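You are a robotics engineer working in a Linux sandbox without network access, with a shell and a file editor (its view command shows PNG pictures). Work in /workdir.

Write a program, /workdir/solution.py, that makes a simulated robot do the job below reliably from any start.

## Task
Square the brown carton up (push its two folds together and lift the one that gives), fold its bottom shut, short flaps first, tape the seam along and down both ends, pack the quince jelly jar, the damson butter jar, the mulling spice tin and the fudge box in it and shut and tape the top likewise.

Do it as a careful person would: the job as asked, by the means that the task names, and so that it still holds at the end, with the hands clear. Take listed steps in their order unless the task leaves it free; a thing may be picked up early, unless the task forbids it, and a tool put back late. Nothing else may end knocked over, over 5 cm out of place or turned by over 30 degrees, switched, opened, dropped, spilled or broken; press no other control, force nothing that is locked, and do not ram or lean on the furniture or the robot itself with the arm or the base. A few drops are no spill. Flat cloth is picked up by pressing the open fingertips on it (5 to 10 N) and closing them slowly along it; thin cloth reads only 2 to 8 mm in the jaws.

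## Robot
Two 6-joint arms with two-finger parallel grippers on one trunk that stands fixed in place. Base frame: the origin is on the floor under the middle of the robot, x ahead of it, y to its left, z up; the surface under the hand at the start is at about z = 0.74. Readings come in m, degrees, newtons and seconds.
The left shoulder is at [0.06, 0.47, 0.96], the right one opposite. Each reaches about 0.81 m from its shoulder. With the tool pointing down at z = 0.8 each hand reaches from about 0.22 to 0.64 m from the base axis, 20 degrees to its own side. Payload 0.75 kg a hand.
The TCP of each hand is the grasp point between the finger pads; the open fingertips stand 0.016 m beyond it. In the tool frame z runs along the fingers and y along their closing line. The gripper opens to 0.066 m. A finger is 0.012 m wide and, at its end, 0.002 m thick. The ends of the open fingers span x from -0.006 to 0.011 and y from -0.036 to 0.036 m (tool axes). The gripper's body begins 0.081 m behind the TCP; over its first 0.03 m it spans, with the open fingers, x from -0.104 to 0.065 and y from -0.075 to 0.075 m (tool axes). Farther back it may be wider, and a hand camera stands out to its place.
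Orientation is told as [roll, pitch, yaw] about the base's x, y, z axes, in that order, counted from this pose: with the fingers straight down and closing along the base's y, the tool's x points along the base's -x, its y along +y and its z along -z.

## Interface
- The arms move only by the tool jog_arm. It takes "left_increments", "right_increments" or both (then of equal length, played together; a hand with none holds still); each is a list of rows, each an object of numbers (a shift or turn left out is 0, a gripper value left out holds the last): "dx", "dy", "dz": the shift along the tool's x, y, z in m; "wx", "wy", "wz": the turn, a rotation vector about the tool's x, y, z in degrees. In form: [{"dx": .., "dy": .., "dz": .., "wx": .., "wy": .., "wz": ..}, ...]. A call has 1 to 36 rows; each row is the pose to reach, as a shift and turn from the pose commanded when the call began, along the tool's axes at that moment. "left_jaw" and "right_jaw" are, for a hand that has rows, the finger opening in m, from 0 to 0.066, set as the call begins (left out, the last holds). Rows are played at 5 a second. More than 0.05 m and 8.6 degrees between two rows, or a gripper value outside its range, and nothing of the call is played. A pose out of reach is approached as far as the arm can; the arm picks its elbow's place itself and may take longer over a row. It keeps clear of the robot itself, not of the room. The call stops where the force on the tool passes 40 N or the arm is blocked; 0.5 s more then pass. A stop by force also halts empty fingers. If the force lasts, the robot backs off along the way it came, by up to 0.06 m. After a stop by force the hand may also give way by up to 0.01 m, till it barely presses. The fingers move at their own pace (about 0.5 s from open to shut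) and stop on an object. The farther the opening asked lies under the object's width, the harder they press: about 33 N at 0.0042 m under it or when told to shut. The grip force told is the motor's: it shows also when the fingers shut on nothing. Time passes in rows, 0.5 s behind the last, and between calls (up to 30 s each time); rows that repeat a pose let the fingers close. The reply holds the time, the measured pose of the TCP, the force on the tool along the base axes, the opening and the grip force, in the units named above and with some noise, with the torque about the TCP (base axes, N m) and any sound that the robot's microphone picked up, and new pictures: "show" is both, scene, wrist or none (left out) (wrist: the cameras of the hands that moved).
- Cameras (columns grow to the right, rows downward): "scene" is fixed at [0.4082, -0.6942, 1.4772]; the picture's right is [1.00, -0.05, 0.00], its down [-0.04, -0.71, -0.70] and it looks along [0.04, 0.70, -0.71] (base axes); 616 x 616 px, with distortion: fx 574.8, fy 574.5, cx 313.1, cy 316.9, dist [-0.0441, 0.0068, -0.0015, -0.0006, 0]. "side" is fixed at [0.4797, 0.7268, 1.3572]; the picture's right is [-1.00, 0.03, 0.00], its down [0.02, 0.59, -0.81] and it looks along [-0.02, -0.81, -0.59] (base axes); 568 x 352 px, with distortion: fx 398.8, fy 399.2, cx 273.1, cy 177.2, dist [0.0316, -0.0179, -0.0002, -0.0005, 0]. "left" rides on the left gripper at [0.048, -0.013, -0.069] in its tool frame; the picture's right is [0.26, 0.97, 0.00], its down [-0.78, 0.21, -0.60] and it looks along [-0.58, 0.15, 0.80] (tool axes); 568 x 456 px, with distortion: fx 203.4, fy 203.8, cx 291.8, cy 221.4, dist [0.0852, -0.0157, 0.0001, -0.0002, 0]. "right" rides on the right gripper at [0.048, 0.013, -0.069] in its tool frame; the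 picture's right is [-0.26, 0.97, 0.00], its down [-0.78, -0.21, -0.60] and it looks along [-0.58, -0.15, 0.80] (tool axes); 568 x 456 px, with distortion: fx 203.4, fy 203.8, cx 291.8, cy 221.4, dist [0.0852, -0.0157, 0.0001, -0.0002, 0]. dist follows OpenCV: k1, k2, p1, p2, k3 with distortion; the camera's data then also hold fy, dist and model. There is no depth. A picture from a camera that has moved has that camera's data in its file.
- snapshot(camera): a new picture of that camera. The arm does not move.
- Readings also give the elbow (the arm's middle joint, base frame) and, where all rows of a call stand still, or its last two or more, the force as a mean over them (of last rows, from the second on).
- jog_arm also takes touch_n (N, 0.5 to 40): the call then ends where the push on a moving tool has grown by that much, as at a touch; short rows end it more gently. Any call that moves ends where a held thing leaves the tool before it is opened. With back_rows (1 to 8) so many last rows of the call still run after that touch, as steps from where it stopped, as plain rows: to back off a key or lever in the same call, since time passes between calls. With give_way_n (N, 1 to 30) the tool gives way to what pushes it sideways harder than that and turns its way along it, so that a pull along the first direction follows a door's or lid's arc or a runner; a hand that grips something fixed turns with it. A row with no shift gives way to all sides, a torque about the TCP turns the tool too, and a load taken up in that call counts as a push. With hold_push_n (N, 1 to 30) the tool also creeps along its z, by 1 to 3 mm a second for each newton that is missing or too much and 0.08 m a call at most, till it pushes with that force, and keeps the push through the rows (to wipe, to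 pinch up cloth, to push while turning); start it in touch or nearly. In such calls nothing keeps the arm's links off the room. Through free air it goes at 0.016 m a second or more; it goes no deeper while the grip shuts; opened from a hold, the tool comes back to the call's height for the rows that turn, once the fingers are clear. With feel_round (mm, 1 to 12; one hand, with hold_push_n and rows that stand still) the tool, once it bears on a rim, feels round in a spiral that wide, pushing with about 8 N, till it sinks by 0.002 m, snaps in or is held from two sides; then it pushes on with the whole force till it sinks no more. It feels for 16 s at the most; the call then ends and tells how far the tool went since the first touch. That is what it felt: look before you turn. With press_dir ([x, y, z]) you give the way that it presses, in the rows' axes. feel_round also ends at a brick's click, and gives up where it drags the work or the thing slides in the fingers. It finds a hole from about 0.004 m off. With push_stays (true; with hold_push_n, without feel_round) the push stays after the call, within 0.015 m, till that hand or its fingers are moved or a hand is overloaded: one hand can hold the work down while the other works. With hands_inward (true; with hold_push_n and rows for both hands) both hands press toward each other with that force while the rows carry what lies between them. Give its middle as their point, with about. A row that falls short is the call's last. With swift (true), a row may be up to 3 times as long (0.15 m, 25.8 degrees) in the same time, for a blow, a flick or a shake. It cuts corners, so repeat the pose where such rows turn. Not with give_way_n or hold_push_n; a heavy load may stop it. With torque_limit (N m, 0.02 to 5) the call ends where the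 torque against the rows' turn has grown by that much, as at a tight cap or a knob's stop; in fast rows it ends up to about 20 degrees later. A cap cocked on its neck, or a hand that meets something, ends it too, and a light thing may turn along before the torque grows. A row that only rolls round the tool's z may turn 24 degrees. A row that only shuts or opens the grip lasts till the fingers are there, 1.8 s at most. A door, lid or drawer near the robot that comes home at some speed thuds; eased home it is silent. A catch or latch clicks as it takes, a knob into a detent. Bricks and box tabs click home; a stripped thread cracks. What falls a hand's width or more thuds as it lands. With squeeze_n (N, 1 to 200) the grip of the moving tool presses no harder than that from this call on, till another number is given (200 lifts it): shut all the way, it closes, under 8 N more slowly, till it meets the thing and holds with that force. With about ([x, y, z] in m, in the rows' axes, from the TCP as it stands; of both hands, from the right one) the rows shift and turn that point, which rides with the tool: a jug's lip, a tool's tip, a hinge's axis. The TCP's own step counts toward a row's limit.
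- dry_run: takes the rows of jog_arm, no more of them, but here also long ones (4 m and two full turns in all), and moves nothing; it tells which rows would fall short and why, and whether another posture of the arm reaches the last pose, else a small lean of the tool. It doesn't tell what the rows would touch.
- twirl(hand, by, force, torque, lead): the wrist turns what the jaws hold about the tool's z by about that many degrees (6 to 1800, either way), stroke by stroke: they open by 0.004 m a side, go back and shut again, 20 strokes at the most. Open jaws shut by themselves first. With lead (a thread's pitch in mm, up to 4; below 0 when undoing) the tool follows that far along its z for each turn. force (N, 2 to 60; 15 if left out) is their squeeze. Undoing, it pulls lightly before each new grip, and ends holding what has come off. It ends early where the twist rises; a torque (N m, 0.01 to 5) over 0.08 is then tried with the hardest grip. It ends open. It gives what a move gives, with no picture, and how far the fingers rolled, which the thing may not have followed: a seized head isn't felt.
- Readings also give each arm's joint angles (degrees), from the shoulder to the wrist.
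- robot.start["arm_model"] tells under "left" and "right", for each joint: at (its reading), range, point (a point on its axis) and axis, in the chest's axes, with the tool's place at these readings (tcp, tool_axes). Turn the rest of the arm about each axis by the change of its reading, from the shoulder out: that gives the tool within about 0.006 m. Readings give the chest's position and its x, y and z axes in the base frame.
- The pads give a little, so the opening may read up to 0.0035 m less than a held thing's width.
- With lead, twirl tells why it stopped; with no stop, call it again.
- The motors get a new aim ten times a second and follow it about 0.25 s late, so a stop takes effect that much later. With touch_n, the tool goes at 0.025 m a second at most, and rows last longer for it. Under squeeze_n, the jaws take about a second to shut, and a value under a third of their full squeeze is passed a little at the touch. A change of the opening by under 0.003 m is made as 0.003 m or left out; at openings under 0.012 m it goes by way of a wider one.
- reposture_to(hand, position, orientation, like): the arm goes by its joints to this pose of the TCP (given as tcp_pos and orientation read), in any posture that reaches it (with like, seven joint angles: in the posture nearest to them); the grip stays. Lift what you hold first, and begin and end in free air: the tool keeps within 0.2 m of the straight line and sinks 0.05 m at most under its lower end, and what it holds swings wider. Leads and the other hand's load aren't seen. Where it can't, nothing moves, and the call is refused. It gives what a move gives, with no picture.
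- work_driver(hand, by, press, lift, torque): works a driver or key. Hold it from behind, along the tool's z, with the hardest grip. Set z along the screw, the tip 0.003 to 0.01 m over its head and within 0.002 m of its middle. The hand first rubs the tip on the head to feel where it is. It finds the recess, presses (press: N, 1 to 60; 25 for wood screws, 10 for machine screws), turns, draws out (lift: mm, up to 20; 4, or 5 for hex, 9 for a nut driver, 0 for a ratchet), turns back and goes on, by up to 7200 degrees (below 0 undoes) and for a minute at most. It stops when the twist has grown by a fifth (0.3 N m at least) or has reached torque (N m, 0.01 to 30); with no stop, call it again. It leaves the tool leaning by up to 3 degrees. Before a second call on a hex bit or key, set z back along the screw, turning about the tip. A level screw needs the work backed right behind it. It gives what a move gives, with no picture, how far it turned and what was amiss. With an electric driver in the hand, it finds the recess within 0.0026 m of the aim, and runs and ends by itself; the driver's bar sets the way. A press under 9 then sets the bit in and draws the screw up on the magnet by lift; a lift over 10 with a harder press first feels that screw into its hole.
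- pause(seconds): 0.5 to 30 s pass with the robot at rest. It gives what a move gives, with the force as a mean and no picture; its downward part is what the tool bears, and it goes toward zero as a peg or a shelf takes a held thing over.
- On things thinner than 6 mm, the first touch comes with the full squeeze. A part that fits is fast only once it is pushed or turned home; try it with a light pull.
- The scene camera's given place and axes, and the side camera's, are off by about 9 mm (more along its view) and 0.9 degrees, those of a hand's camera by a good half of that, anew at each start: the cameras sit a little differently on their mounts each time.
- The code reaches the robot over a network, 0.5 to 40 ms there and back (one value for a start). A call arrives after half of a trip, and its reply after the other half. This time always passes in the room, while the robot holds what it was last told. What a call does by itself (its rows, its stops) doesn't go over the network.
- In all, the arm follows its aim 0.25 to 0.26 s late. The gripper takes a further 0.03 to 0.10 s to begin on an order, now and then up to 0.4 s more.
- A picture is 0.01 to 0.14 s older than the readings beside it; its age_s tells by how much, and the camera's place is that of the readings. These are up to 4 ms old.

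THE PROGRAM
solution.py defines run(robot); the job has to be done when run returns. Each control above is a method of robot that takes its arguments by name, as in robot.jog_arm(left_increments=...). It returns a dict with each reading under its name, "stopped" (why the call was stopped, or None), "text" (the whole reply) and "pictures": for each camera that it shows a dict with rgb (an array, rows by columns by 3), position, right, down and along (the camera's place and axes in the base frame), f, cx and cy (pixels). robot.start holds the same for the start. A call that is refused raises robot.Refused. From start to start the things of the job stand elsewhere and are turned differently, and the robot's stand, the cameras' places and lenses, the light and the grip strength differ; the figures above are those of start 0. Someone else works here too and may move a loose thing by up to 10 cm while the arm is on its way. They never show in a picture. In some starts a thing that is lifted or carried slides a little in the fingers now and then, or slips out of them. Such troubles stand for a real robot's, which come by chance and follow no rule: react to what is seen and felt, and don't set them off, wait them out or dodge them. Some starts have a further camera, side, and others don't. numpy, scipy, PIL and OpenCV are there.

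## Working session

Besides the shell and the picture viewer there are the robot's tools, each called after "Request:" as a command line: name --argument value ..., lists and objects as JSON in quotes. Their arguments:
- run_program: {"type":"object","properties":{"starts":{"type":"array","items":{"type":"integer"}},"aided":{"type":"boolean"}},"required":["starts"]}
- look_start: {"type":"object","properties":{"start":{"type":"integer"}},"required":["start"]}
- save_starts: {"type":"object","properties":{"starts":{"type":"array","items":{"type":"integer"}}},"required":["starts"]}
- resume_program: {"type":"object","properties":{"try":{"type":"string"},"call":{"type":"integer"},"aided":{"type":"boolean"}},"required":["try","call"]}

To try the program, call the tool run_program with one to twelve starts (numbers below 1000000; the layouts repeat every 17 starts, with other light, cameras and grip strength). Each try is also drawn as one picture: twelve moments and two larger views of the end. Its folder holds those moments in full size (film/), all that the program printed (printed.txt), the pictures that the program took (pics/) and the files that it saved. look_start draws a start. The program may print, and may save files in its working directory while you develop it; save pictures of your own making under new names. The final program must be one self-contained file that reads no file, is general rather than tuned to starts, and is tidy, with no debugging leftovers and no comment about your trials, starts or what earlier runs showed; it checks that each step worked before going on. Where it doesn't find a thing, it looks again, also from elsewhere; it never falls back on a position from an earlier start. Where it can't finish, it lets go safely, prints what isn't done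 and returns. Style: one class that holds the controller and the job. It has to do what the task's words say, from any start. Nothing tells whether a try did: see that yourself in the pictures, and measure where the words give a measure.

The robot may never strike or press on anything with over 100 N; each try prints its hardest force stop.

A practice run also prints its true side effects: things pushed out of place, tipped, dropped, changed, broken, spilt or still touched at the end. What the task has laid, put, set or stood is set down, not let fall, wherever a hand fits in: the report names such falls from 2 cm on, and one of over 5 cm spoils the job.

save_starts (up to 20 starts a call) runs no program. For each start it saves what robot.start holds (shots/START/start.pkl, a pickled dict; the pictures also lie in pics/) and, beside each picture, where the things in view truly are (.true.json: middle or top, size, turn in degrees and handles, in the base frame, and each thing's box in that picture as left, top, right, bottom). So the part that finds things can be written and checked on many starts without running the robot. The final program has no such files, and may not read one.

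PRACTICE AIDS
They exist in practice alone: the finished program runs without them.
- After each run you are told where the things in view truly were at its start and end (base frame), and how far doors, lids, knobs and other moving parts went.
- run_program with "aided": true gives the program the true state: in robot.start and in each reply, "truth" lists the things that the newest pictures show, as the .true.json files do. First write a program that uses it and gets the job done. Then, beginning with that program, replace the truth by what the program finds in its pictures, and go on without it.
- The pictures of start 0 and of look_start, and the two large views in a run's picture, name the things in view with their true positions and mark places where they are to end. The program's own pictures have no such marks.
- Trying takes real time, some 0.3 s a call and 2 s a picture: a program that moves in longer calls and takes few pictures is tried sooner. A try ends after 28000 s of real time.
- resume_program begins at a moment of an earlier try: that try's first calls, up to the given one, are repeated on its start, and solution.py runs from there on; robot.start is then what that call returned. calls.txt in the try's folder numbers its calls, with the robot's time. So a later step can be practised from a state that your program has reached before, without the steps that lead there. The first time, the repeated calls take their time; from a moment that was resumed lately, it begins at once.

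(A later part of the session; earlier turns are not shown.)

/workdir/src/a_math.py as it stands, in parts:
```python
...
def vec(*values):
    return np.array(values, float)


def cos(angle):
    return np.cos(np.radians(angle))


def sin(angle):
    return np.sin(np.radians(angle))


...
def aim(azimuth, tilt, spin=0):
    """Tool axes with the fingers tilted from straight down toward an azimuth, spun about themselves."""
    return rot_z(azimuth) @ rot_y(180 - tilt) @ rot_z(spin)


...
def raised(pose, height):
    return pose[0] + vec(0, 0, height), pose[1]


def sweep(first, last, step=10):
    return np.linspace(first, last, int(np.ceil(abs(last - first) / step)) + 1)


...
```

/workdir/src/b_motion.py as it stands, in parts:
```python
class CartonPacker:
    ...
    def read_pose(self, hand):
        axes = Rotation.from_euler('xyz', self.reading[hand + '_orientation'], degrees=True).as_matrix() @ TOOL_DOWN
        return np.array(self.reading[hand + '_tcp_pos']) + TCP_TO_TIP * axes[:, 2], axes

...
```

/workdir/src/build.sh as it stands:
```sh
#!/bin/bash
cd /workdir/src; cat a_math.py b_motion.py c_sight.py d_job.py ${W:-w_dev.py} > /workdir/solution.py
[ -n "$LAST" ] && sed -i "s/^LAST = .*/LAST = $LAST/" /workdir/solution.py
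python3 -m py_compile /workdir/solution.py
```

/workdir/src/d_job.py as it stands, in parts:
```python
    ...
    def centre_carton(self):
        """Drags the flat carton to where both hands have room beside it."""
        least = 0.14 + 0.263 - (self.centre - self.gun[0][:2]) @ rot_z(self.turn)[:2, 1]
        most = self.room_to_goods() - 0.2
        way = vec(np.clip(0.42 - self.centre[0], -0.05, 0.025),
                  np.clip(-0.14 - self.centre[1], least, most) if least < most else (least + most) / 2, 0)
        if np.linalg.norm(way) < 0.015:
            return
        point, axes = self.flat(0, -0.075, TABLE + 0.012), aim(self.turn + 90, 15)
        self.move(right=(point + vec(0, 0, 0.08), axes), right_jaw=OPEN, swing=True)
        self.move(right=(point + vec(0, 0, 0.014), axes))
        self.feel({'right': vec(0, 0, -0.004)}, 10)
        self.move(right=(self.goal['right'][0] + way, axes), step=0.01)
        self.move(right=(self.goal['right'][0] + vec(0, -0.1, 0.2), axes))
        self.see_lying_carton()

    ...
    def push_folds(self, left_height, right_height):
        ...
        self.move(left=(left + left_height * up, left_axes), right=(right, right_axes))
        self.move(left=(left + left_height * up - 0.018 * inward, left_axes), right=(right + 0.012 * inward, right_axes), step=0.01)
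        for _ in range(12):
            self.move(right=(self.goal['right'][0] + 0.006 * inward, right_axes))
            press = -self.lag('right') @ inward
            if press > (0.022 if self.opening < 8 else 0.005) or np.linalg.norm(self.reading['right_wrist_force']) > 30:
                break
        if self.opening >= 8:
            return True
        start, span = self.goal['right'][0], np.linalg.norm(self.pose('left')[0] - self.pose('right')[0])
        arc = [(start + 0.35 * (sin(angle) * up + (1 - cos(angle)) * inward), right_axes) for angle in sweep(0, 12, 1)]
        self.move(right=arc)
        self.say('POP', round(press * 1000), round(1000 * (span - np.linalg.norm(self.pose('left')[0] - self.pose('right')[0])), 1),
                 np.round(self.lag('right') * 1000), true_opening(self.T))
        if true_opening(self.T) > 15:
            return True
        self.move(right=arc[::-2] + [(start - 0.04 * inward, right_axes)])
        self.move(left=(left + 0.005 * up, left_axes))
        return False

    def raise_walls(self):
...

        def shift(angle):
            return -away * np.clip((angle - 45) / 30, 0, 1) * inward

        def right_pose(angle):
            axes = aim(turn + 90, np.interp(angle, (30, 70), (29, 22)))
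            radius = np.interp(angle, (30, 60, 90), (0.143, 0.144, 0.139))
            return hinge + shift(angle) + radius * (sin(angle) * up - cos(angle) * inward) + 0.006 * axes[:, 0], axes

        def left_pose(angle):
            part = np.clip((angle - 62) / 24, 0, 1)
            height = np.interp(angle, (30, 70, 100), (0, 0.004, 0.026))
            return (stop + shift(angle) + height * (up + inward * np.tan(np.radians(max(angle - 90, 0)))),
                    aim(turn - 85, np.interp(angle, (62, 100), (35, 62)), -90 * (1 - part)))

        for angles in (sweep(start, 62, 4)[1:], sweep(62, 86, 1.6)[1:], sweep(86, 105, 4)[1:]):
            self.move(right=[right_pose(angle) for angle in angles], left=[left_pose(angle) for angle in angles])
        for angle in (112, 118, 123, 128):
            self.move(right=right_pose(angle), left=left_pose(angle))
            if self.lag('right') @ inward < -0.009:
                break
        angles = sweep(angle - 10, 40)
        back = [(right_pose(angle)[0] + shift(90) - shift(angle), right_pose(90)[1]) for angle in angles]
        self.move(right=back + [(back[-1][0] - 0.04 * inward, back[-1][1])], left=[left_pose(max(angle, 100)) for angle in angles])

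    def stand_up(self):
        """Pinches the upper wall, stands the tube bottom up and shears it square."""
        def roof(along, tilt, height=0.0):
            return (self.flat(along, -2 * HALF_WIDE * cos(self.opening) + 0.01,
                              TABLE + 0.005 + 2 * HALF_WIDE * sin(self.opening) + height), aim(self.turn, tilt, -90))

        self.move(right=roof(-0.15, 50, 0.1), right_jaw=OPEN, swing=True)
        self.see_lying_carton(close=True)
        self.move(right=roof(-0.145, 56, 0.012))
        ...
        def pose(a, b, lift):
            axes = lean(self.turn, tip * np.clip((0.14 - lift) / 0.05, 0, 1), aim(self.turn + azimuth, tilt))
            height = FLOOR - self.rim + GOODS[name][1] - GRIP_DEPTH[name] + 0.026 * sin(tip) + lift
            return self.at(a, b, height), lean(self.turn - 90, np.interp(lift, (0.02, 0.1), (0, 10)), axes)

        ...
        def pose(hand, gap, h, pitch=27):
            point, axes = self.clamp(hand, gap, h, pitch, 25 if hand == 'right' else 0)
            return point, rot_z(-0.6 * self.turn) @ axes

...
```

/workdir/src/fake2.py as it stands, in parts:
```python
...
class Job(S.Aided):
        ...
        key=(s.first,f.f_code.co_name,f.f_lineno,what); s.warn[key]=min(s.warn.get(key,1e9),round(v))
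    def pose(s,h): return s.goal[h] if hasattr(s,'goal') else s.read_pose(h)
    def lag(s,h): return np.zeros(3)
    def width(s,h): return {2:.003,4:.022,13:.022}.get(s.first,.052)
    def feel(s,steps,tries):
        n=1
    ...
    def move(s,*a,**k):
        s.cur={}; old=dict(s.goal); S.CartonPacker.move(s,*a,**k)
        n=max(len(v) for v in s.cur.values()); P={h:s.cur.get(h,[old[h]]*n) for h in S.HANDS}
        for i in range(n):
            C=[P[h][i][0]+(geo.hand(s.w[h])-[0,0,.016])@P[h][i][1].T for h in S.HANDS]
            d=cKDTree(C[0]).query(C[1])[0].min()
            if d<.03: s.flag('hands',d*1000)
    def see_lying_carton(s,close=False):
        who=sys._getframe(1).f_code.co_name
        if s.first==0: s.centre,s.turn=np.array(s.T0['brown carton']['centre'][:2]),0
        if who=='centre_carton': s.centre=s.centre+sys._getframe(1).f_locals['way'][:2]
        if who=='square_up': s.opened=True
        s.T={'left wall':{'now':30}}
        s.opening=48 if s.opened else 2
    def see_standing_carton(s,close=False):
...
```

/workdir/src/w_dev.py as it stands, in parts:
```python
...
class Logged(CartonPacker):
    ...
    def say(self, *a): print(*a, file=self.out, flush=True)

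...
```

```bash
cd /workdir/runs; grep -h POP 038*/out.txt; cut -c1-170 038_start2/out.txt | tail -n +8; for k in 13 16; do grep -A1 -B2 STOP 038_start$k/out.txt | cut -c1-250; done
```

```text
POP 25 13.3 [  5. -10.   1.] 30.9
POP 23 13.3 [ 5. -9. -1.] 29.3
POP 26 12.9 [  4. -12.   1.] 31.1
POP 25 12.6 [  4. -10.   2.] 31.1
POP 22 13.1 [ 3. -8.  0.] 30.1
POP 20 12.7 [ 2. -7. -2.] 28.9
[15] centre_carton:330 t=11.6 C(470,-190,742) y-90 t0 th2 |r e=[-1  0  0] F=[ 0 -1  5] w=66
[16] centre_carton:330 t=12.3 C(470,-190,742) y-90 t0 th2 |r e=[-2  0  0] F=[-4 -3  4] w=66
[17] centre_carton:330 t=13.1 C(470,-190,742) y-90 t0 th2 |r e=[-2  0  2] F=[-6 -3  7] w=66
[18] centre_carton:330 t=13.8 C(471,-189,742) y-90 t0 th2 |r e=[0 1 5] F=[-6 -4 11] w=66
[19] centre_carton:331 t=15.5 C(443,-170,742) y-92 t0 th2 |r e=[ 6 -2  6] F=[12  3  0] w=66
[20] centre_carton:332 t=17.7 C(442,-170,742) y-92 t0 th2 |r e=[ 1  0 -4] F=[ 0  2 -7] w=66
[25] push_folds:357 t=20.4 C(442,-170,742) y-92 t0 th2 |l e=[-2  1  2] F=[-11  12   4] w=0 |r e=[-1 -1 -1] F=[ 2 -1  5] w=0
[30] push_folds:359 t=21.7 C(442,-170,742) y-92 t0 th2 |l e=[-3  0  2] F=[-10  10   6] w=0 |r e=[ 2 -1  1] F=[ 1 -2  4] w=0
[31] push_folds:360 t=22.4 C(442,-170,742) y-92 t0 th2 |l e=[-3 -1  2] F=[-11  11   6] w=0 |r e=[ 1 -1  1] F=[0 0 5] w=0
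[32] push_folds:360 t=23.2 C(442,-170,742) y-92 t0 th2 |l e=[-2 -2  2] F=[-12  13   6] w=0 |r e=[ 0 -1  0] F=[-2  0  5] w=0
[33] push_folds:360 t=24.0 C(442,-170,742) y-92 t0 th2 |l e=[-2 -2  3] F=[-11  10   7] w=0 |r e=[-1 -1  1] F=[-3  1  6] w=0
[34] push_folds:360 t=24.8 C(442,-170,742) y-92 t0 th2 |l e=[-2 -2  3] F=[-11  13   6] w=0 |r e=[ 2 -2  1] F=[ 0 -1  4] w=0
[35] push_folds:360 t=25.5 C(442,-170,742) y-92 t0 th2 |l e=[-1 -2  5] F=[-13  13   8] w=0 |r e=[ 2 -1  2] F=[-8  1 12] w=0
[36] push_folds:360 t=26.2 C(442,-170,742) y-92 t0 th2 |r e=[ 2 -1  6] F=[-14   0  22] w=0
[37] push_folds:364 t=27.0 C(442,-170,742) y-92 t0 th2 |l e=[ 0  0 -1] F=[-1  1 -7] w=0 |r e=[ 3 -1  0] F=[-4  2 -6] w=0
[38] push_folds:365 t=27.9 C(441,-172,742) y-92 t0 th2 |l e=[1 2 2] F=[-14  16   4] w=0 |r e=[ 2 -1 -1] F=[ 9 -4 -7] w=0
[39] push_folds:367 t=28.7 C(441,-172,742) y-91 t0 th2 |r e=[ 2 -1  0] F=[ 9 -2 -7] w=0
[40] push_folds:367 t=29.5 C(441,-171,742) y-91 t0 th2 |r e=[ 2 -5 -1] F=[ 9 -6 -6] w=0
[41] push_folds:367 t=30.2 C(441,-171,742) y-91 t0 th2 |r e=[  2 -10   0] F=[ 10 -11  -8] w=0
[42] push_folds:367 t=30.9 C(443,-169,742) y-92 t0 th2 |r e=[  2 -14  -1] F=[  9 -16  -7] w=0
[43] push_folds:367 t=31.7 C(445,-167,742) y-92 t0 th2 |r e=[  4 -18  -1] F=[ 11 -20  -6] w=0
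[44] push_folds:367 t=32.4 C(447,-166,742) y-92 t0 th2 |r e=[  5 -22   0] F=[  8 -23  -5] w=0
[45] push_folds:375 t=35.6 C(448,-165,742) y-92 t0 th30 |r e=[ 3 -8  0] F=[-2 -7 -8] w=0
POP 22 13.1 [ 3. -8.  0.] 30.1
[46] raise_walls:407 t=37.9 C(449,-171,742) y-92 t0 th60 |l e=[11 12 -4] F=[-15  26   7] w=0 |r e=[ 4 -7  4] F=[ 0 -7 -1] w=0
[47] raise_walls:407 t=41.5 C(444,-182,746) y-90 t2 th90 |l e=[  5   8 -11] F=[ 14  -9 -12] w=0 |r e=[ 7  0 13] F=[-11  -6  15] w=0
[48] raise_walls:407 t=43.0 C(442,-190,742) y-89 t0 th110 |l e=[ 0  4 -8] F=[ 11 -12 -12] w=0 |r e=[ 4  3 10] F=[-8 -2 10] w=0
[49] raise_walls:409 t=43.8 C(442,-195,742) y-89 t0 th118 |l e=[ 0  1 -5] F=[ 12 -12 -12] w=0 |r e=[3 2 8] F=[-9 -2  7] w=0
[50] raise_walls:409 t=44.5 C(442,-196,742) y-89 t0 th124 |l e=[-1  1 -6] F=[ 12 -12 -12] w=0 |r e=[2 2 6] F=[-9 -4  6] w=0
[51] raise_walls:409 t=45.2 C(442,-196,742) y-89 t0 th129 |l e=[-1  1 -5] F=[ 12 -11 -12] w=0 |r e=[1 0 5] F=[-10  -5   5] w=0
[52] raise_walls:409 t=46.0 C(443,-197,742) y-89 t0 th134 |l e=[ 0  2 -6] F=[ 11 -11 -12] w=0 |r e=[ 2 -1  3] F=[-10  -8   4] w=0
[53] raise_walls:414 t=48.8 C(442,-201,742) y-89 t0 th74 |l e=[0 1 0] F=[-9 11  8] w=0 |r e=[1 0 2] F=[-11   2   0] w=0
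[54] square_up:340 t=50.1 C(442,-201,742) y-89 t0 th74 |l e=[ 0  1 -7] F=[ 11 -12  -9] w=0 |r e=[ 1 -2 -1] F=[ 0  0 -8] w=0
[55] square_up:341 t=52.7 C(442,-201,742) y-89 t0 th74 |l e=[ 0  1 -3] F=[ 0  1 -8] w=0 |r e=[ 0  1 -2] F=[10 -2  4] w=0
=== 2 stand it bottom up call=59 t=52.7 W=221
[60] stand_up:422 t=55.8 C(442,-201,742) y-89 t0 th74 |r e=[ 0  1 -1] F=[1 5 4] w=66
[65] stand_up:424 t=57.5 C(442,-201,742) y-89 t0 th74 |r e=[ 1  1 -1] F=[1 2 6] w=66
[66] stand_up:425 t=59.8 C(449,-200,742) y-88 t0 th74 |r e=[1 2 0] F=[-5 -6  6] w=66
[67] stand_up:426 t=61.3 C(439,-202,751) y-86 t4 th75 |r e=[ 2  2 -1] F=[-3 -6  6] w=3
[68] stand_up:429 t=62.5 C(436,-206,828) y-87 t5 th75 |r e=[ 0 -1 -3] F=[  0  -2 -10] w=3
[69] stand_up:437 t=69.2 S(380,-111,889) A-23 t91 sk15 F-0 L2 N-0 R0 |l e=[ 0 -1  3] F=[ 1 14 -2] w=0 |r e=[ 0  1 -5] F=[21 25  3] w=3
[70] stand_up:440 t=70.0 S(380,-111,884) A-23 t91 sk14 F-0 L2 N-0 R0 |r e=[-1  0 -5] F=[21 24  2] w=3
[71] stand_up:440 t=70.7 S(380,-110,880) A-23 t91 sk14 F-0 L2 N-0 R0 |r e=[-1  1 -3] F=[19 23  2] w=3
[72] stand_up:440 t=71.5 S(380,-110,876) A-23 t90 sk15 F-0 L2 N-0 R0 |r e=[ 0  1 -2] F=[18 22  3] w=3
[73] stand_up:440 t=72.2 S(380,-109,873) A-23 t90 sk14 F-0 L2 N-0 R0 |r e=[-1  2  0] F=[19 22  4] w=3
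[74] stand_up:440 t=72.9 S(380,-109,873) A-23 t90 sk14 F-0 L2 N-0 R0 |r e=[-1  3  4] F=[16 21  6] w=3
   see S(379,-109,873) A-23 t90 sk15 F-0 L2 N-0 R0 
[79] stand_up:444 t=75.0 S(378,-109,874) A-22 t90 sk15 F-0 L2 N-0 R0 |l e=[-2  1  1] F=[-2 17  1] w=0
[80] stand_up:446 t=76.8 S(410,-123,871) A-22 t90 sk-10 F-0 L2 N-0 R0 |l e=[-4 -1  1] F=[-4 17  0] w=0
[81] stand_up:447 t=78.5 S(388,-114,873) A-22 t90 sk8 F-0 L2 N-0 R0 |l e=[ 1 -1 -4] F=[  1 -16  -2] w=40
[82] stand_up:448 t=79.8 S(385,-114,866) A-22 t90 sk9 F0 L1 N-0 R0 |r e=[-1  2  7] F=[ 5  5 -1] w=50
[83] stand_up:450 t=83.2 S(385,-114,866) A-22 t90 sk9 F0 L1 N-0 R0 |r e=[ 0  1 -2] F=[14 14  5] w=50
=== END 83.2
[44] push_folds:375 t=33.2 C(396,-223,742) y-87 t0 th31 |r e=[  4 -12   1] F=[  7 -14  -3] w=0
POP 26 12.9 [  4. -12.   1.] 31.1
[45] raise_walls:407 t=35.7 C(399,-232,742) y-88 t0 th57 |l e=[0 0 0] F=[-5  6  2] w=0 |r e=[0 0 0] F=[-5 -1  0] w=0 STOP stopped in row 8 (left hand): the force on the tool passed its limit at 40 N (the readings
=== FAILED Traceback (most recent call last):
POP 25 12.6 [  4. -10.   2.] 31.1
[46] raise_walls:407 t=36.3 C(405,-228,742) y-91 t0 th57 |l e=[14 12 -4] F=[-12  31   7] w=0 |r e=[ 5 -8  6] F=[ 0 -8  0] w=0
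[47] raise_walls:407 t=38.0 C(404,-238,743) y-91 t0 th64 |l e=[0 0 0] F=[0 0 1] w=0 |r e=[0 0 0] F=[ 2 -2  3] w=0 STOP stopped in row 7 (left hand): the force on the tool passed its limit at 40 N (the readings
=== FAILED Traceback (most recent call last):
```

```bash
cd /workdir/runs; for k in 0 7 11; do grep -E "centre_carton:33[12]|raise_walls|stand_up:(42[5-9]|44[4-9]|45)|see" 038_start$k/out.txt | cut -c1-150; echo; done
```

```text
[19] centre_carton:331 t=15.7 C(449,-140,742) y-92 t0 th2 |r e=[6 0 5] F=[13  6 -3] w=66
[20] centre_carton:332 t=17.8 C(449,-140,742) y-92 t0 th2 |r e=[ 1  2 -2] F=[ 0  1 -6] w=66
[46] raise_walls:407 t=37.7 C(460,-140,742) y-91 t0 th63 |l e=[10 10 -4] F=[ 9  0 -6] w=0 |r e=[ 4 -5  6] F=[-2 -6 -1] w=0
[47] raise_walls:407 t=41.4 C(453,-142,747) y-87 t3 th93 |l e=[ 3  4 -6] F=[ 11  -9 -11] w=0 |r e=[ 4  2 12] F=[-11  -6  13] w=0
[48] raise_walls:407 t=42.9 C(453,-153,742) y-87 t0 th112 |l e=[ 1  1 -1] F=[ 6 -5 -2] w=0 |r e=[0 3 7] F=[-10  -5   6] w=0
[49] raise_walls:409 t=43.6 C(453,-153,742) y-87 t0 th119 |l e=[ 0  1 -4] F=[ 11 -11 -10] w=0 |r e=[0 2 5] F=[-11  -5   4] w=0
[50] raise_walls:409 t=44.5 C(454,-152,742) y-86 t0 th124 |l e=[ 1  0 -3] F=[ 12 -11 -11] w=0 |r e=[ 0 -1  4] F=[-10  -7   2] w=0
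[51] raise_walls:409 t=45.2 C(454,-152,742) y-86 t0 th129 |l e=[ 0  0 -2] F=[ 11 -11 -10] w=0 |r e=[ 1 -1  2] F=[-10  -7   3] w=0
[52] raise_walls:409 t=46.0 C(455,-152,743) y-87 t0 th134 |l e=[ 1  2 -5] F=[ 11 -10 -12] w=0 |r e=[ 2 -2  2] F=[-10  -9   4] w=0
[53] raise_walls:414 t=48.7 C(454,-154,742) y-87 t0 th74 |l e=[1 0 1] F=[-11   9   7] w=0 |r e=[ 2 -1  1] F=[ 8  1 -2] w=0
[66] stand_up:425 t=59.6 C(466,-154,742) y-87 t0 th74 |r e=[0 1 2] F=[-4 -6  6] w=66
[67] stand_up:426 t=61.2 C(455,-155,753) y-87 t5 th74 |r e=[0 1 2] F=[-4 -5  6] w=3
[68] stand_up:429 t=62.4 C(452,-159,829) y-87 t6 th74 |r e=[ 0 -1 -1] F=[  0  -1 -10] w=3
   see S(372,-107,874) A-22 t90 sk16 F-0 L0 N-0 R0 
[78] stand_up:444 t=74.0 S(372,-107,874) A-22 t90 sk16 F-0 L0 N-0 R0 |l e=[-1  1  1] F=[-1 18  0] w=0
[79] stand_up:446 t=75.5 S(399,-121,872) A-21 t90 sk-5 F-0 L0 N-0 R0 |l e=[-4  0 -1] F=[-5 20  0] w=0
[80] stand_up:447 t=77.3 S(401,-122,872) A-22 t90 sk-7 F-0 L0 N-0 R0 |l e=[ 1 -1 -8] F=[ 2 -6 -4] w=40
[81] stand_up:448 t=78.8 S(396,-122,866) A-18 t90 sk1 F0 L0 N-0 R0 |r e=[-1  0  3] F=[-3 -4 -5] w=50
[82] stand_up:450 t=82.2 S(396,-122,866) A-18 t90 sk1 F0 L0 N-0 R0 |r e=[ 1  1 -2] F=[11 12  3] w=50

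[18] centre_carton:331 t=15.2 C(447,-59,742) y-95 t0 th2 |r e=[ 6 -1  5] F=[14  7 -2] w=66
[19] centre_carton:332 t=17.3 C(446,-58,742) y-95 t0 th2 |r e=[ 1  0 -2] F=[-2 -1 -8] w=66
[43] raise_walls:407 t=35.7 C(454,-58,742) y-94 t0 th59 |l e=[10 15 -4] F=[-10  21   8] w=0 |r e=[ 5 -6  4] F=[-3 -8 -1] w=0
[44] raise_walls:407 t=39.3 C(451,-71,750) y-93 t4 th92 |l e=[ 8  9 -5] F=[3 4 3] w=0 |r e=[ 7  0 15] F=[-8 -9 12] w=0
[45] raise_walls:407 t=40.8 C(450,-73,757) y-93 t8 th116 |l e=[ 1  1 -3] F=[ 5 -4 -1] w=0 |r e=[ 6  5 13] F=[-7 -5  9] w=0
[46] raise_walls:409 t=41.7 C(452,-74,759) y-94 t9 th122 |l e=[ 7  7 -3] F=[ 8  3 -5] w=0 |r e=[ 6  0 14] F=[-5 -8 12] w=0
[47] raise_walls:409 t=42.4 C(453,-89,764) y-94 t12 th135 |l e=[ 8 10 -5] F=[ 11   0 -11] w=0 |r e=[ 6 -4  9] F=[ -9 -15   9] w=0
[48] raise_walls:409 t=43.1 C(453,-87,764) y-94 t11 th135 |l e=[ 7 10 -7] F=[ 10   3 -14] w=0 |r e=[ 13 -12  15] F=[-11 -23  16] w=0
[49] raise_walls:414 t=45.9 C(443,-96,742) y-94 t0 th78 |l e=[ 1  1 -1] F=[-7  6  5] w=0 |r e=[ 2  1 -1] F=[11  4 -5] w=0
[62] stand_up:425 t=56.4 C(457,-96,742) y-96 t0 th77 |r e=[ 0 -1 -1] F=[ -4 -11   6] w=66
[63] stand_up:426 t=57.9 C(448,-90,755) y-96 t5 th77 |r e=[ 1  0 -1] F=[-3 -7  3] w=2
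[64] stand_up:429 t=59.0 C(448,-92,830) y-96 t5 th77 |r e=[ 1  0 -5] F=[-1 -2 -8] w=2
   see S(399,-116,878) A-24 t92 sk16 F-0 L0 N-0 R0 
[72] stand_up:444 t=69.3 S(403,-118,877) A-24 t91 sk12 F-0 L0 N0 R0 |l e=[-3  1 -2] F=[-4 17  0] w=0
[73] stand_up:446 t=70.8 S(436,-130,877) A-24 t89 sk-14 F-0 L-2 N0 R0 |l e=[-5 -1 -1] F=[-6 20 -1] w=0
[74] stand_up:447 t=72.6 S(431,-128,877) A-24 t89 sk-10 F-0 L-2 N1 R0 |l e=[-1 -1 -2] F=[  3 -16  -1] w=40
[75] stand_up:448 t=73.9 S(442,-128,866) A-22 t90 sk-0 F-0 L-2 N1 R0 |r e=[0 2 9] F=[3 4 1] w=50
[76] stand_up:450 t=77.2 S(442,-128,866) A-22 t90 sk-0 F-0 L-2 N1 R0 |r e=[ 1  0 -2] F=[17 13  7] w=50

[19] centre_carton:331 t=16.0 C(423,-4,742) y-88 t0 th2 |r e=[ 5 -2  6] F=[-11 -13   7] w=66
[20] centre_carton:332 t=18.1 C(422,-5,742) y-88 t0 th2 |r e=[ 1  0 -2] F=[-2 -1 -8] w=66
[45] raise_walls:407 t=37.2 C(426,-19,742) y-87 t0 th58 |l e=[ 5  9 -4] F=[-11  18   8] w=0 |r e=[ 6 -6  5] F=[-3 -8 -2] w=0
[46] raise_walls:407 t=40.7 C(425,-33,750) y-87 t4 th89 |l e=[ 5  7 -4] F=[3 4 4] w=0 |r e=[ 8  0 15] F=[ -9 -10  12] w=0
[47] raise_walls:407 t=42.2 C(425,-34,757) y-86 t8 th112 |l e=[1 0 1] F=[ 3 -1  2] w=0 |r e=[ 6  4 18] F=[-6 -5 13] w=0
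[48] raise_walls:409 t=43.0 C(425,-45,742) y-87 t0 th115 |l e=[ 1  1 -1] F=[ 6 -3 -3] w=0 |r e=[ 4  5 14] F=[-6 -6  8] w=0
[49] raise_walls:409 t=43.7 C(423,-54,742) y-87 t0 th124 |l e=[ 0 -1 -2] F=[ 8 -7 -8] w=0 |r e=[1 3 8] F=[-9 -9  4] w=0
[50] raise_walls:409 t=44.4 C(422,-58,742) y-87 t0 th130 |l e=[ 0  0 -2] F=[  9  -6 -11] w=0 |r e=[1 2 5] F=[-9 -9  4] w=0
[51] raise_walls:409 t=45.1 C(423,-57,742) y-87 t0 th135 |l e=[ 0  0 -2] F=[  9  -6 -12] w=0 |r e=[1 0 3] F=[-11 -13   4] w=0
[52] raise_walls:414 t=47.9 C(423,-57,742) y-87 t0 th74 |l e=[ 2 -1  1] F=[-6  6  6] w=0 |r e=[ 2  0 -1] F=[12  4 -6] w=0
[65] stand_up:425 t=58.6 C(453,-54,742) y-86 t0 th74 |r e=[-1  0 -1] F=[ -5 -10   6] w=66
[66] stand_up:426 t=60.1 C(441,-53,757) y-86 t5 th74 |r e=[ 0  0 -1] F=[-3 -7  3] w=2
[67] stand_up:429 t=61.2 C(441,-58,830) y-87 t6 th74 |r e=[ 0 -1 -6] F=[-2 -3 -9] w=2
   see S(361,-98,873) A-23 t88 sk27 F-0 L-4 N-0 R0 
[74] stand_up:444 t=70.5 S(366,-105,873) A-22 t89 sk22 F-0 L-4 N-0 R0 |l e=[-1  1 -1] F=[-1 17  1] w=0
[75] stand_up:446 t=72.0 S(403,-127,873) A-22 t90 sk-9 F-0 L-2 N-0 R0 |l e=[-4 -1 -1] F=[-6 19  0] w=0
[76] stand_up:447 t=73.7 S(404,-127,872) A-23 t90 sk-10 F-0 L-2 N-0 R0 |l e=[ 0  0 -6] F=[  2 -11  -4] w=40
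[77] stand_up:448 t=75.2 S(400,-128,866) A-18 t90 sk1 F0 L-8 N-0 R0 |r e=[0 1 6] F=[12 15  4] w=50
[78] stand_up:450 t=78.6 S(400,-128,866) A-18 t90 sk1 F0 L-8 N-0 R0 |r e=[-1  1 -2] F=[ 9 10  2] w=50
```

View /workdir/runs/038_start7/film.png

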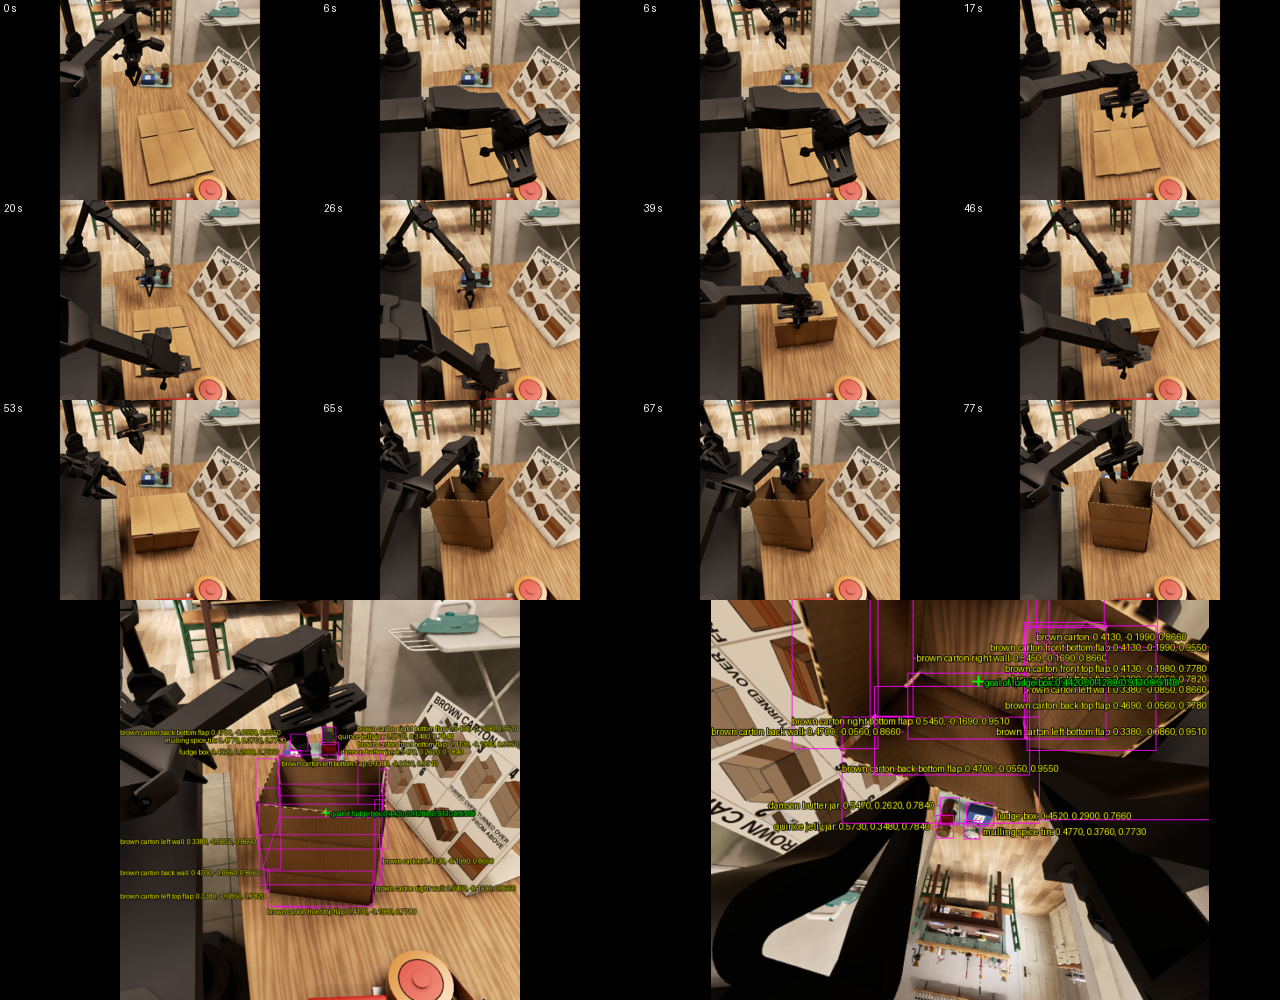

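```bash
cd /workdir/src; python3 - <<'E'
s=open('d_job.py').read()
i=s.index("        self.say('POP'"); j=s.index("            return True\n        self.move(right=arc[::-2]")
s=s[:i]+"        if np.linalg.norm(self.pose('left')[0] - self.pose('right')[0]) < span - 0.007:\n"+s[j:]
s=s.replace("""        self.move(right=(self.goal['right'][0] + way, axes), step=0.01)""","""        self.move(right=[raised(self.goal['right'], -0.003),
                         (self.goal['right'][0] + way * (1.1 + 0.008 / np.linalg.norm(way)) - vec(0, 0, 0.003), axes)], step=0.01)""")
i=s.index("        def shift(angle):"); j=s.index("    def stand_up(self):")
s=s[:i]+'''        def shift(angle):
            return -away * np.clip((angle - 70) / 12, 0, 1) * inward

        def right_pose(angle):
            axes = aim(turn + 90, np.interp(angle, (30, 70), (29, 22)))
            radius = np.interp(angle, (30, 50, 90), (0.144, 0.147, 0.147))
            return hinge + shift(angle) + radius * (sin(angle) * up - cos(angle) * inward) + 0.006 * axes[:, 0], axes

        def left_pose(angle):
            spin = np.interp(angle, (70, 86), (-90, 0))
            height = np.interp(angle, (30, 70, 86, 100), (0, 0.003, 0.009, 0.018))
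            return (stop + shift(angle) + height * up + np.interp(angle, (30, 60), (0, 0.004)) * inward,
                    aim(turn - 85, np.interp(angle, (78, 100), (35, 59)), spin))

        for angles in (sweep(start, 70, 4)[1:], sweep(70, 86, 1.05)[1:], sweep(86, 107, 3.5)[1:]):
            self.move(right=[right_pose(angle) for angle in angles], left=[left_pose(angle) for angle in angles])
        for angle in (113, 118, 122, 126):
            self.move(right=right_pose(angle), left=left_pose(angle))
            if self.lag('right') @ inward < -0.005:
                break
        angles = sweep(angle - 10, 60)
        back = [(right_pose(angle)[0] + shift(90) - shift(angle), right_pose(90)[1]) for angle in angles]
        self.move(right=back + [(back[-1][0] - 0.04 * inward, back[-1][1])], left=left_pose(100))

'''+s[j:]
open('d_job.py','w').write(s)
f=open('fake2.py').read()
f=f.replace("    def pose(s,h): return s.goal[h] if hasattr(s,'goal') else s.read_pose(h)\n","""    def pose(s,h):
        if not hasattr(s,'goal'): return s.read_pose(h)
        return (s.goal[h][0]+[0,.012,0],s.goal[h][1]) if h=='right' and s.first==1 and s.goal[h][0][2]>.8 else s.goal[h]
""").replace("        s.T={'left wall':{'now':30}}\n","")
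open('fake2.py','w').write(f)
E
LAST=4 bash build.sh; python3 fake2.py 11 16 13 2
```

```text
11 ok 194; 16 ok 208; 13 ok 208; 2 ok 209; 
2 stand_up 423 right platform : 11:20 16:18 13:18 2:20
2 stand_up 424 right platform : 11:20 16:16 13:16 2:20
2 stand_up 425 right platform : 16:20 13:20
3 fold_long_flaps 506 hands : 11:24 16:24 13:24 2:24
3 fold_long_flaps 515 right fast joint : 11:-16 16:-16 13:-16 2:-16
3 fold_short_flaps 477 hands : 11:20 16:20 13:20 2:20
3 twist_left_flap_in 490 hands : 11:27 16:27 13:27 2:27
3 twist_left_flap_in 491 hands : 11:25 16:25 13:25 2:25
4 put_gun_back 571 right limit q6 : 2:3
4 put_gun_back 572 right limit q6 : 2:3
4 put_gun_back 574 right limit q6 : 2:5
4 put_gun_back 575 right limit q6 : 2:5
4 take_gun 558 right limit q6 : 2:5
4 take_gun 561 right limit q6 : 2:5
4 take_gun 562 right limit q6 : 2:5
4 take_gun 563 right limit q6 : 2:5
4 take_gun 566 right limit q6 : 2:3
4 take_gun 567 right limit q6 : 2:3
4 tape_seam 580 right limit q6 : 2:3
4 tape_seam 581 right limit q6 : 2:3
```

Request:
run_program --starts '[2,11,13,16]' --aided true

```text
start 2: the program ran to its end; ended at 90 s after 96 calls; force stops 0; side effects: gift carton back bottom is still touched; gift carton right bottom is still touched; picture: runs/039_start2/film.png
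truly, at the start (base frame, m): brown carton middle [0.47, -0.19, 0.742], turned -90.0 degrees; quince jelly jar middle [0.487, 0.152, 0.784], turned 154.0 degrees; brown carton inside top [0.425, -0.19, 0.818], turned -90.0 degrees; damson butter jar middle [0.41, 0.199, 0.784], turned 154.0 degrees; mulling spice tin middle [0.54, 0.237, 0.773], turned 140.0 degrees; fudge box middle [0.463, 0.284, 0.766], turned 151.0 degrees; preserves board middle [0.475, 0.218, 0.744], turned 148.0 degrees; brown carton left bottom flap middle [0.385, -0.155, 0.748], turned to 0.0 degrees (shut 90.0, open 0.0); brown carton front bottom flap middle [0.381, -0.19, 0.742], turned to 0.0 degrees (shut 90.0, open 0.0); brown carton left wall middle [0.47, -0.155, 0.748], turned to 2.0 degrees (shut 90.0, open 0.0); brown carton back bottom flap middle [0.381, -0.34, 0.751], turned to 0.0 degrees (shut 90.0, open 0.0); brown carton right bottom flap middle [0.385, -0.375, 0.744], turned to -0.0 degrees (shut 90.0, open 0.0); brown carton back wall middle [0.47, -0.34, 0.751], turned to 178.0 degrees (shut 90.0, open 0.0); brown carton left top flap middle [0.555, -0.155, 0.748], turned to 0.0 degrees (shut 90.0, open 0.0); brown carton front top flap middle [0.559, -0.19, 0.742], turned to 0.0 degrees (shut 90.0, open 0.0); brown carton right wall middle [0.47, -0.375, 0.744], turned to 2.0 degrees (shut 90.0, open 0.0)
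truly, at the end (base frame, m): brown carton middle [0.289, -0.233, 0.871], turned 30.0 degrees; quince jelly jar middle [0.487, 0.152, 0.784], turned 154.0 degrees; brown carton inside top [0.25, -0.164, 0.912], turned 30.0 degrees; damson butter jar middle [0.41, 0.199, 0.784], turned 154.0 degrees; mulling spice tin middle [0.54, 0.237, 0.773], turned 140.0 degrees; fudge box middle [0.463, 0.284, 0.766], turned 151.0 degrees; brown carton right bottom flap middle [0.402, -0.101, 0.953], turned to 1.4 degrees (shut 90.0, open 0.0); brown carton right wall middle [0.405, -0.105, 0.869], turned to 44.9 degrees (shut 90.0, open 0.0); brown carton back bottom flap middle [0.323, -0.078, 0.954], turned to -6.4 degrees (shut 90.0, open 0.0); brown carton back wall middle [0.327, -0.085, 0.866], turned to 135.1 degrees (shut 90.0, open 0.0); brown carton front bottom flap middle [0.287, -0.229, 0.96], turned to 0.0 degrees (shut 90.0, open 0.0); brown carton right top flap middle [0.408, -0.109, 0.784], turned to -1.3 degrees (shut 90.0, open 0.0); brown carton back top flap middle [0.331, -0.092, 0.777], turned to 4.8 degrees (shut 90.0, open 0.0); brown carton left bottom flap middle [0.21, -0.21, 0.953], turned to 1.3 degrees (shut 90.0, open 0.0); brown carton left wall middle [0.211, -0.213, 0.869], turned to 44.9 degrees (shut 90.0, open 0.0); brown carton front top flap middle [0.291, -0.236, 0.782], turned to 1.2 degrees (shut 90.0, open 0.0)
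truly, parts that move: brown carton left bottom flap turns from 90 (shut) to 0 (open) degrees: 0 at the start, 0 to 1.3 on the way, 1.3 at the end; brown carton front bottom flap turns from 90 (shut) to 0 (open) degrees: 0 at the start, 0 to 0 on the way, 0 at the end; brown carton left wall turns from 90 (shut) to 0 (open) degrees: 2 at the start, 2 to 119.7 on the way, 44.9 at the end; brown carton back bottom flap turns from 90 (shut) to 0 (open) degrees: 0 at the start, -6.7 to 0 on the way, -6.4 at the end; brown carton right bottom flap turns from 90 (shut) to 0 (open) degrees: -0 at the start, -0 to 1.4 on the way, 1.4 at the end; brown carton back wall turns from 90 (shut) to 0 (open) degrees: 178 at the start, 60.3 to 178 on the way, 135.1 at the end; brown carton left top flap turns from 90 (shut) to 0 (open) degrees: 0 at the start, -0.7 to 0 on the way, -0.7 at the end; brown carton front top flap turns from 90 (shut) to 0 (open) degrees: 0 at the start, 0 to 1.4 on the way, 1.2 at the end

start 11: the program ran to its end; ended at 86 s after 92 calls; force stops 0; side effects: gift carton back bottom is still touched; gift carton right bottom is still touched; gift carton front bottom is still touched; picture: runs/039_start11/film.png
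truly, at the start (base frame, m): brown carton middle [0.42, -0.04, 0.742], turned -90.0 degrees; quince jelly jar middle [0.421, 0.304, 0.784], turned 176.0 degrees; brown carton inside top [0.375, -0.04, 0.818], turned -90.0 degrees; damson butter jar middle [0.333, 0.32, 0.784], turned 176.0 degrees; mulling spice tin middle [0.439, 0.402, 0.773], turned 162.0 degrees; fudge box middle [0.351, 0.418, 0.766], turned 173.0 degrees; brown carton left bottom flap middle [0.335, -0.005, 0.748], turned to 0.0 degrees (shut 90.0, open 0.0); brown carton front bottom flap middle [0.331, -0.04, 0.742], turned to 0.0 degrees (shut 90.0, open 0.0); brown carton left wall middle [0.42, -0.005, 0.748], turned to 2.0 degrees (shut 90.0, open 0.0); preserves board middle [0.386, 0.361, 0.744], turned 170.0 degrees; brown carton back bottom flap middle [0.331, -0.19, 0.751], turned to 0.0 degrees (shut 90.0, open 0.0); brown carton left top flap middle [0.505, -0.005, 0.748], turned to 0.0 degrees (shut 90.0, open 0.0); brown carton back wall middle [0.42, -0.19, 0.751], turned to 178.0 degrees (shut 90.0, open 0.0); brown carton front top flap middle [0.509, -0.04, 0.742], turned to 0.0 degrees (shut 90.0, open 0.0); brown carton right bottom flap middle [0.335, -0.225, 0.744], turned to -0.0 degrees (shut 90.0, open 0.0); brown carton right wall middle [0.42, -0.225, 0.744], turned to 2.0 degrees (shut 90.0, open 0.0)
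truly, at the end (base frame, m): brown carton middle [0.302, -0.166, 0.866], turned 22.0 degrees; quince jelly jar middle [0.421, 0.304, 0.784], turned 176.0 degrees; brown carton inside top [0.272, -0.095, 0.911], turned 22.0 degrees; damson butter jar middle [0.333, 0.32, 0.784], turned 176.0 degrees; mulling spice tin middle [0.439, 0.402, 0.773], turned 162.0 degrees; fudge box middle [0.351, 0.418, 0.766], turned 173.0 degrees; brown carton front bottom flap middle [0.301, -0.166, 0.955], turned to 0.4 degrees (shut 90.0, open 0.0); brown carton back bottom flap middle [0.398, -0.046, 0.955], turned to -6.8 degrees (shut 90.0, open 0.0); brown carton back wall middle [0.4, -0.05, 0.866], turned to 153.9 degrees (shut 90.0, open 0.0); brown carton right bottom flap middle [0.453, -0.067, 0.951], turned to 2.0 degrees (shut 90.0, open 0.0); brown carton left bottom flap middle [0.248, -0.149, 0.951], turned to 0.6 degrees (shut 90.0, open 0.0); brown carton right wall middle [0.454, -0.068, 0.866], turned to 26.1 degrees (shut 90.0, open 0.0); brown carton left wall middle [0.247, -0.148, 0.866], turned to 26.1 degrees (shut 90.0, open 0.0); brown carton front top flap middle [0.302, -0.166, 0.778], turned to -0.8 degrees (shut 90.0, open 0.0); brown carton back top flap middle [0.4, -0.052, 0.778], turned to 1.8 degrees (shut 90.0, open 0.0); brown carton right top flap middle [0.454, -0.068, 0.782], turned to -0.2 degrees (shut 90.0, open 0.0)
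truly, parts that move: brown carton left bottom flap turns from 90 (shut) to 0 (open) degrees: 0 at the start, 0 to 0.6 on the way, 0.6 at the end; brown carton front bottom flap turns from 90 (shut) to 0 (open) degrees: 0 at the start, 0 to 0.8 on the way, 0.4 at the end; brown carton left wall turns from 90 (shut) to 0 (open) degrees: 2 at the start, 2 to 115.6 on the way, 26.1 at the end; brown carton back bottom flap turns from 90 (shut) to 0 (open) degrees: 0 at the start, -8.5 to 1 on the way, -6.8 at the end; brown carton left top flap turns from 90 (shut) to 0 (open) degrees: 0 at the start, -1.3 to 0 on the way, -1.3 at the end; brown carton back wall turns from 90 (shut) to 0 (open) degrees: 178 at the start, 64.4 to 178 on the way, 153.9 at the end; brown carton front top flap turns from 90 (shut) to 0 (open) degrees: 0 at the start, -0.8 to 0.9 on the way, -0.8 at the end; brown carton right bottom flap turns from 90 (shut) to 0 (open) degrees: -0 at the start, -0 to 2.5 on the way, 2 at the end

start 13: the program ran to its end; ended at 90 s after 96 calls; force stops 0; side effects: gift carton back bottom is still touched; gift carton front bottom is still touched; picture: runs/039_start13/film.png
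truly, at the start (base frame, m): brown carton middle [0.37, -0.24, 0.742], turned -90.0 degrees; quince jelly jar middle [0.508, 0.187, 0.784], turned -89.0 degrees; brown carton inside top [0.325, -0.24, 0.818], turned -90.0 degrees; damson butter jar middle [0.5, 0.097, 0.784], turned -89.0 degrees; mulling spice tin middle [0.409, 0.196, 0.773], turned -103.0 degrees; fudge box middle [0.401, 0.106, 0.766], turned -92.0 degrees; preserves board middle [0.454, 0.146, 0.744], turned -95.0 degrees; brown carton left wall middle [0.37, -0.205, 0.748], turned to 2.0 degrees (shut 90.0, open 0.0); brown carton left bottom flap middle [0.285, -0.205, 0.748], turned to 0.0 degrees (shut 90.0, open 0.0); brown carton front bottom flap middle [0.281, -0.24, 0.742], turned to 0.0 degrees (shut 90.0, open 0.0); brown carton left top flap middle [0.455, -0.205, 0.748], turned to 0.0 degrees (shut 90.0, open 0.0); brown carton front top flap middle [0.459, -0.24, 0.742], turned to 0.0 degrees (shut 90.0, open 0.0); brown carton back wall middle [0.37, -0.39, 0.751], turned to 178.0 degrees (shut 90.0, open 0.0); brown carton back bottom flap middle [0.281, -0.39, 0.751], turned to 0.0 degrees (shut 90.0, open 0.0); brown carton back top flap middle [0.459, -0.39, 0.751], turned to 0.0 degrees (shut 90.0, open 0.0); carton leaflet middle [0.636, -0.181, 0.873], turned -89.0 degrees
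truly, at the end (base frame, m): brown carton middle [0.286, -0.203, 0.866], turned 31.0 degrees; quince jelly jar middle [0.508, 0.187, 0.784], turned -89.0 degrees; brown carton inside top [0.246, -0.138, 0.911], turned 31.0 degrees; damson butter jar middle [0.5, 0.097, 0.784], turned -89.0 degrees; mulling spice tin middle [0.409, 0.196, 0.773], turned -103.0 degrees; fudge box middle [0.401, 0.106, 0.766], turned -92.0 degrees; brown carton back bottom flap middle [0.342, -0.06, 0.955], turned to -6.0 degrees (shut 90.0, open 0.0); brown carton right bottom flap middle [0.41, -0.077, 0.951], turned to 1.4 degrees (shut 90.0, open 0.0); brown carton back wall middle [0.344, -0.063, 0.866], turned to 144.8 degrees (shut 90.0, open 0.0); brown carton right wall middle [0.411, -0.077, 0.866], turned to 35.2 degrees (shut 90.0, open 0.0); brown carton front bottom flap middle [0.286, -0.203, 0.955], turned to 0.1 degrees (shut 90.0, open 0.0); brown carton back top flap middle [0.345, -0.064, 0.778], turned to 2.3 degrees (shut 90.0, open 0.0); brown carton right top flap middle [0.411, -0.077, 0.782], turned to -0.1 degrees (shut 90.0, open 0.0); brown carton left bottom flap middle [0.22, -0.189, 0.951], turned to 0.7 degrees (shut 90.0, open 0.0); brown carton left wall middle [0.219, -0.189, 0.866], turned to 35.2 degrees (shut 90.0, open 0.0); brown carton front top flap middle [0.286, -0.204, 0.778], turned to -0.6 degrees (shut 90.0, open 0.0)
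truly, parts that move: brown carton left wall turns from 90 (shut) to 0 (open) degrees: 2 at the start, 2 to 113.5 on the way, 35.2 at the end; brown carton left bottom flap turns from 90 (shut) to 0 (open) degrees: 0 at the start, 0 to 0.7 on the way, 0.7 at the end; brown carton front bottom flap turns from 90 (shut) to 0 (open) degrees: 0 at the start, 0 to 0.6 on the way, 0.1 at the end; brown carton left top flap turns from 90 (shut) to 0 (open) degrees: 0 at the start, -0.5 to 0 on the way, -0.5 at the end; brown carton front top flap turns from 90 (shut) to 0 (open) degrees: 0 at the start, -0.6 to 1.4 on the way, -0.6 at the end; brown carton back wall turns from 90 (shut) to 0 (open) degrees: 178 at the start, 66.5 to 178 on the way, 144.8 at the end; brown carton back bottom flap turns from 90 (shut) to 0 (open) degrees: 0 at the start, -6.7 to 1.4 on the way, -6 at the end; brown carton back top flap turns from 90 (shut) to 0 (open) degrees: 0 at the start, 0 to 2.3 on the way, 2.3 at the end

start 16: the program ran to its end; ended at 92 s after 99 calls; force stops 0; side effects: gift carton back bottom is still touched; gift carton right bottom is still touched; picture: runs/039_start16/film.png
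truly, at the start (base frame, m): brown carton middle [0.37, -0.19, 0.742], turned -90.0 degrees; quince jelly jar middle [0.45, 0.175, 0.784], turned -84.0 degrees; brown carton inside top [0.325, -0.19, 0.818], turned -90.0 degrees; damson butter jar middle [0.45, 0.085, 0.784], turned -84.0 degrees; mulling spice tin middle [0.35, 0.175, 0.773], turned -98.0 degrees; fudge box middle [0.35, 0.085, 0.766], turned -87.0 degrees; preserves board middle [0.4, 0.13, 0.744], turned -90.0 degrees; brown carton left bottom flap middle [0.285, -0.155, 0.748], turned to 0.0 degrees (shut 90.0, open 0.0); brown carton left wall middle [0.37, -0.155, 0.748], turned to 2.0 degrees (shut 90.0, open 0.0); brown carton front bottom flap middle [0.281, -0.19, 0.742], turned to 0.0 degrees (shut 90.0, open 0.0); brown carton left top flap middle [0.455, -0.155, 0.748], turned to 0.0 degrees (shut 90.0, open 0.0); brown carton back bottom flap middle [0.281, -0.34, 0.751], turned to 0.0 degrees (shut 90.0, open 0.0); brown carton back wall middle [0.37, -0.34, 0.751], turned to 178.0 degrees (shut 90.0, open 0.0); brown carton front top flap middle [0.459, -0.19, 0.742], turned to 0.0 degrees (shut 90.0, open 0.0); brown carton right bottom flap middle [0.285, -0.375, 0.744], turned to -0.0 degrees (shut 90.0, open 0.0); brown carton right wall middle [0.37, -0.375, 0.744], turned to 2.0 degrees (shut 90.0, open 0.0)
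truly, at the end (base frame, m): brown carton middle [0.295, -0.228, 0.871], turned 32.0 degrees; quince jelly jar middle [0.45, 0.175, 0.784], turned -84.0 degrees; brown carton inside top [0.254, -0.161, 0.912], turned 32.0 degrees; damson butter jar middle [0.45, 0.085, 0.784], turned -84.0 degrees; mulling spice tin middle [0.35, 0.175, 0.773], turned -98.0 degrees; brown carton right bottom flap middle [0.407, -0.093, 0.954], turned to 1.6 degrees (shut 90.0, open 0.0); brown carton right wall middle [0.41, -0.097, 0.869], turned to 42.9 degrees (shut 90.0, open 0.0); brown carton back bottom flap middle [0.329, -0.073, 0.954], turned to -6.2 degrees (shut 90.0, open 0.0); brown carton back wall middle [0.334, -0.08, 0.866], turned to 137.1 degrees (shut 90.0, open 0.0); brown carton front bottom flap middle [0.293, -0.224, 0.96], turned to 0.0 degrees (shut 90.0, open 0.0); brown carton right top flap middle [0.413, -0.101, 0.784], turned to -1.7 degrees (shut 90.0, open 0.0); brown carton back top flap middle [0.338, -0.087, 0.777], turned to 5.1 degrees (shut 90.0, open 0.0); brown carton left bottom flap middle [0.217, -0.207, 0.953], turned to 1.2 degrees (shut 90.0, open 0.0); brown carton left wall middle [0.219, -0.211, 0.869], turned to 42.9 degrees (shut 90.0, open 0.0); brown carton front top flap middle [0.298, -0.232, 0.783], turned to 0.2 degrees (shut 90.0, open 0.0); brown carton left top flap middle [0.221, -0.215, 0.784], turned to -0.6 degrees (shut 90.0, open 0.0)
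truly, parts that move: brown carton left bottom flap turns from 90 (shut) to 0 (open) degrees: 0 at the start, 0 to 1.2 on the way, 1.2 at the end; brown carton left wall turns from 90 (shut) to 0 (open) degrees: 2 at the start, 2 to 116.5 on the way, 42.9 at the end; brown carton front bottom flap turns from 90 (shut) to 0 (open) degrees: 0 at the start, 0 to 0 on the way, 0 at the end; brown carton left top flap turns from 90 (shut) to 0 (open) degrees: 0 at the start, -0.6 to 0 on the way, -0.6 at the end; brown carton back bottom flap turns from 90 (shut) to 0 (open) degrees: 0 at the start, -6.5 to 0.1 on the way, -6.2 at the end; brown carton back wall turns from 90 (shut) to 0 (open) degrees: 178 at the start, 63.5 to 178 on the way, 137.1 at the end; brown carton front top flap turns from 90 (shut) to 0 (open) degrees: 0 at the start, 0 to 0.8 on the way, 0.2 at the end; brown carton right bottom flap turns from 90 (shut) to 0 (open) degrees: -0 at the start, -0 to 1.6 on the way, 1.6 at the end
```

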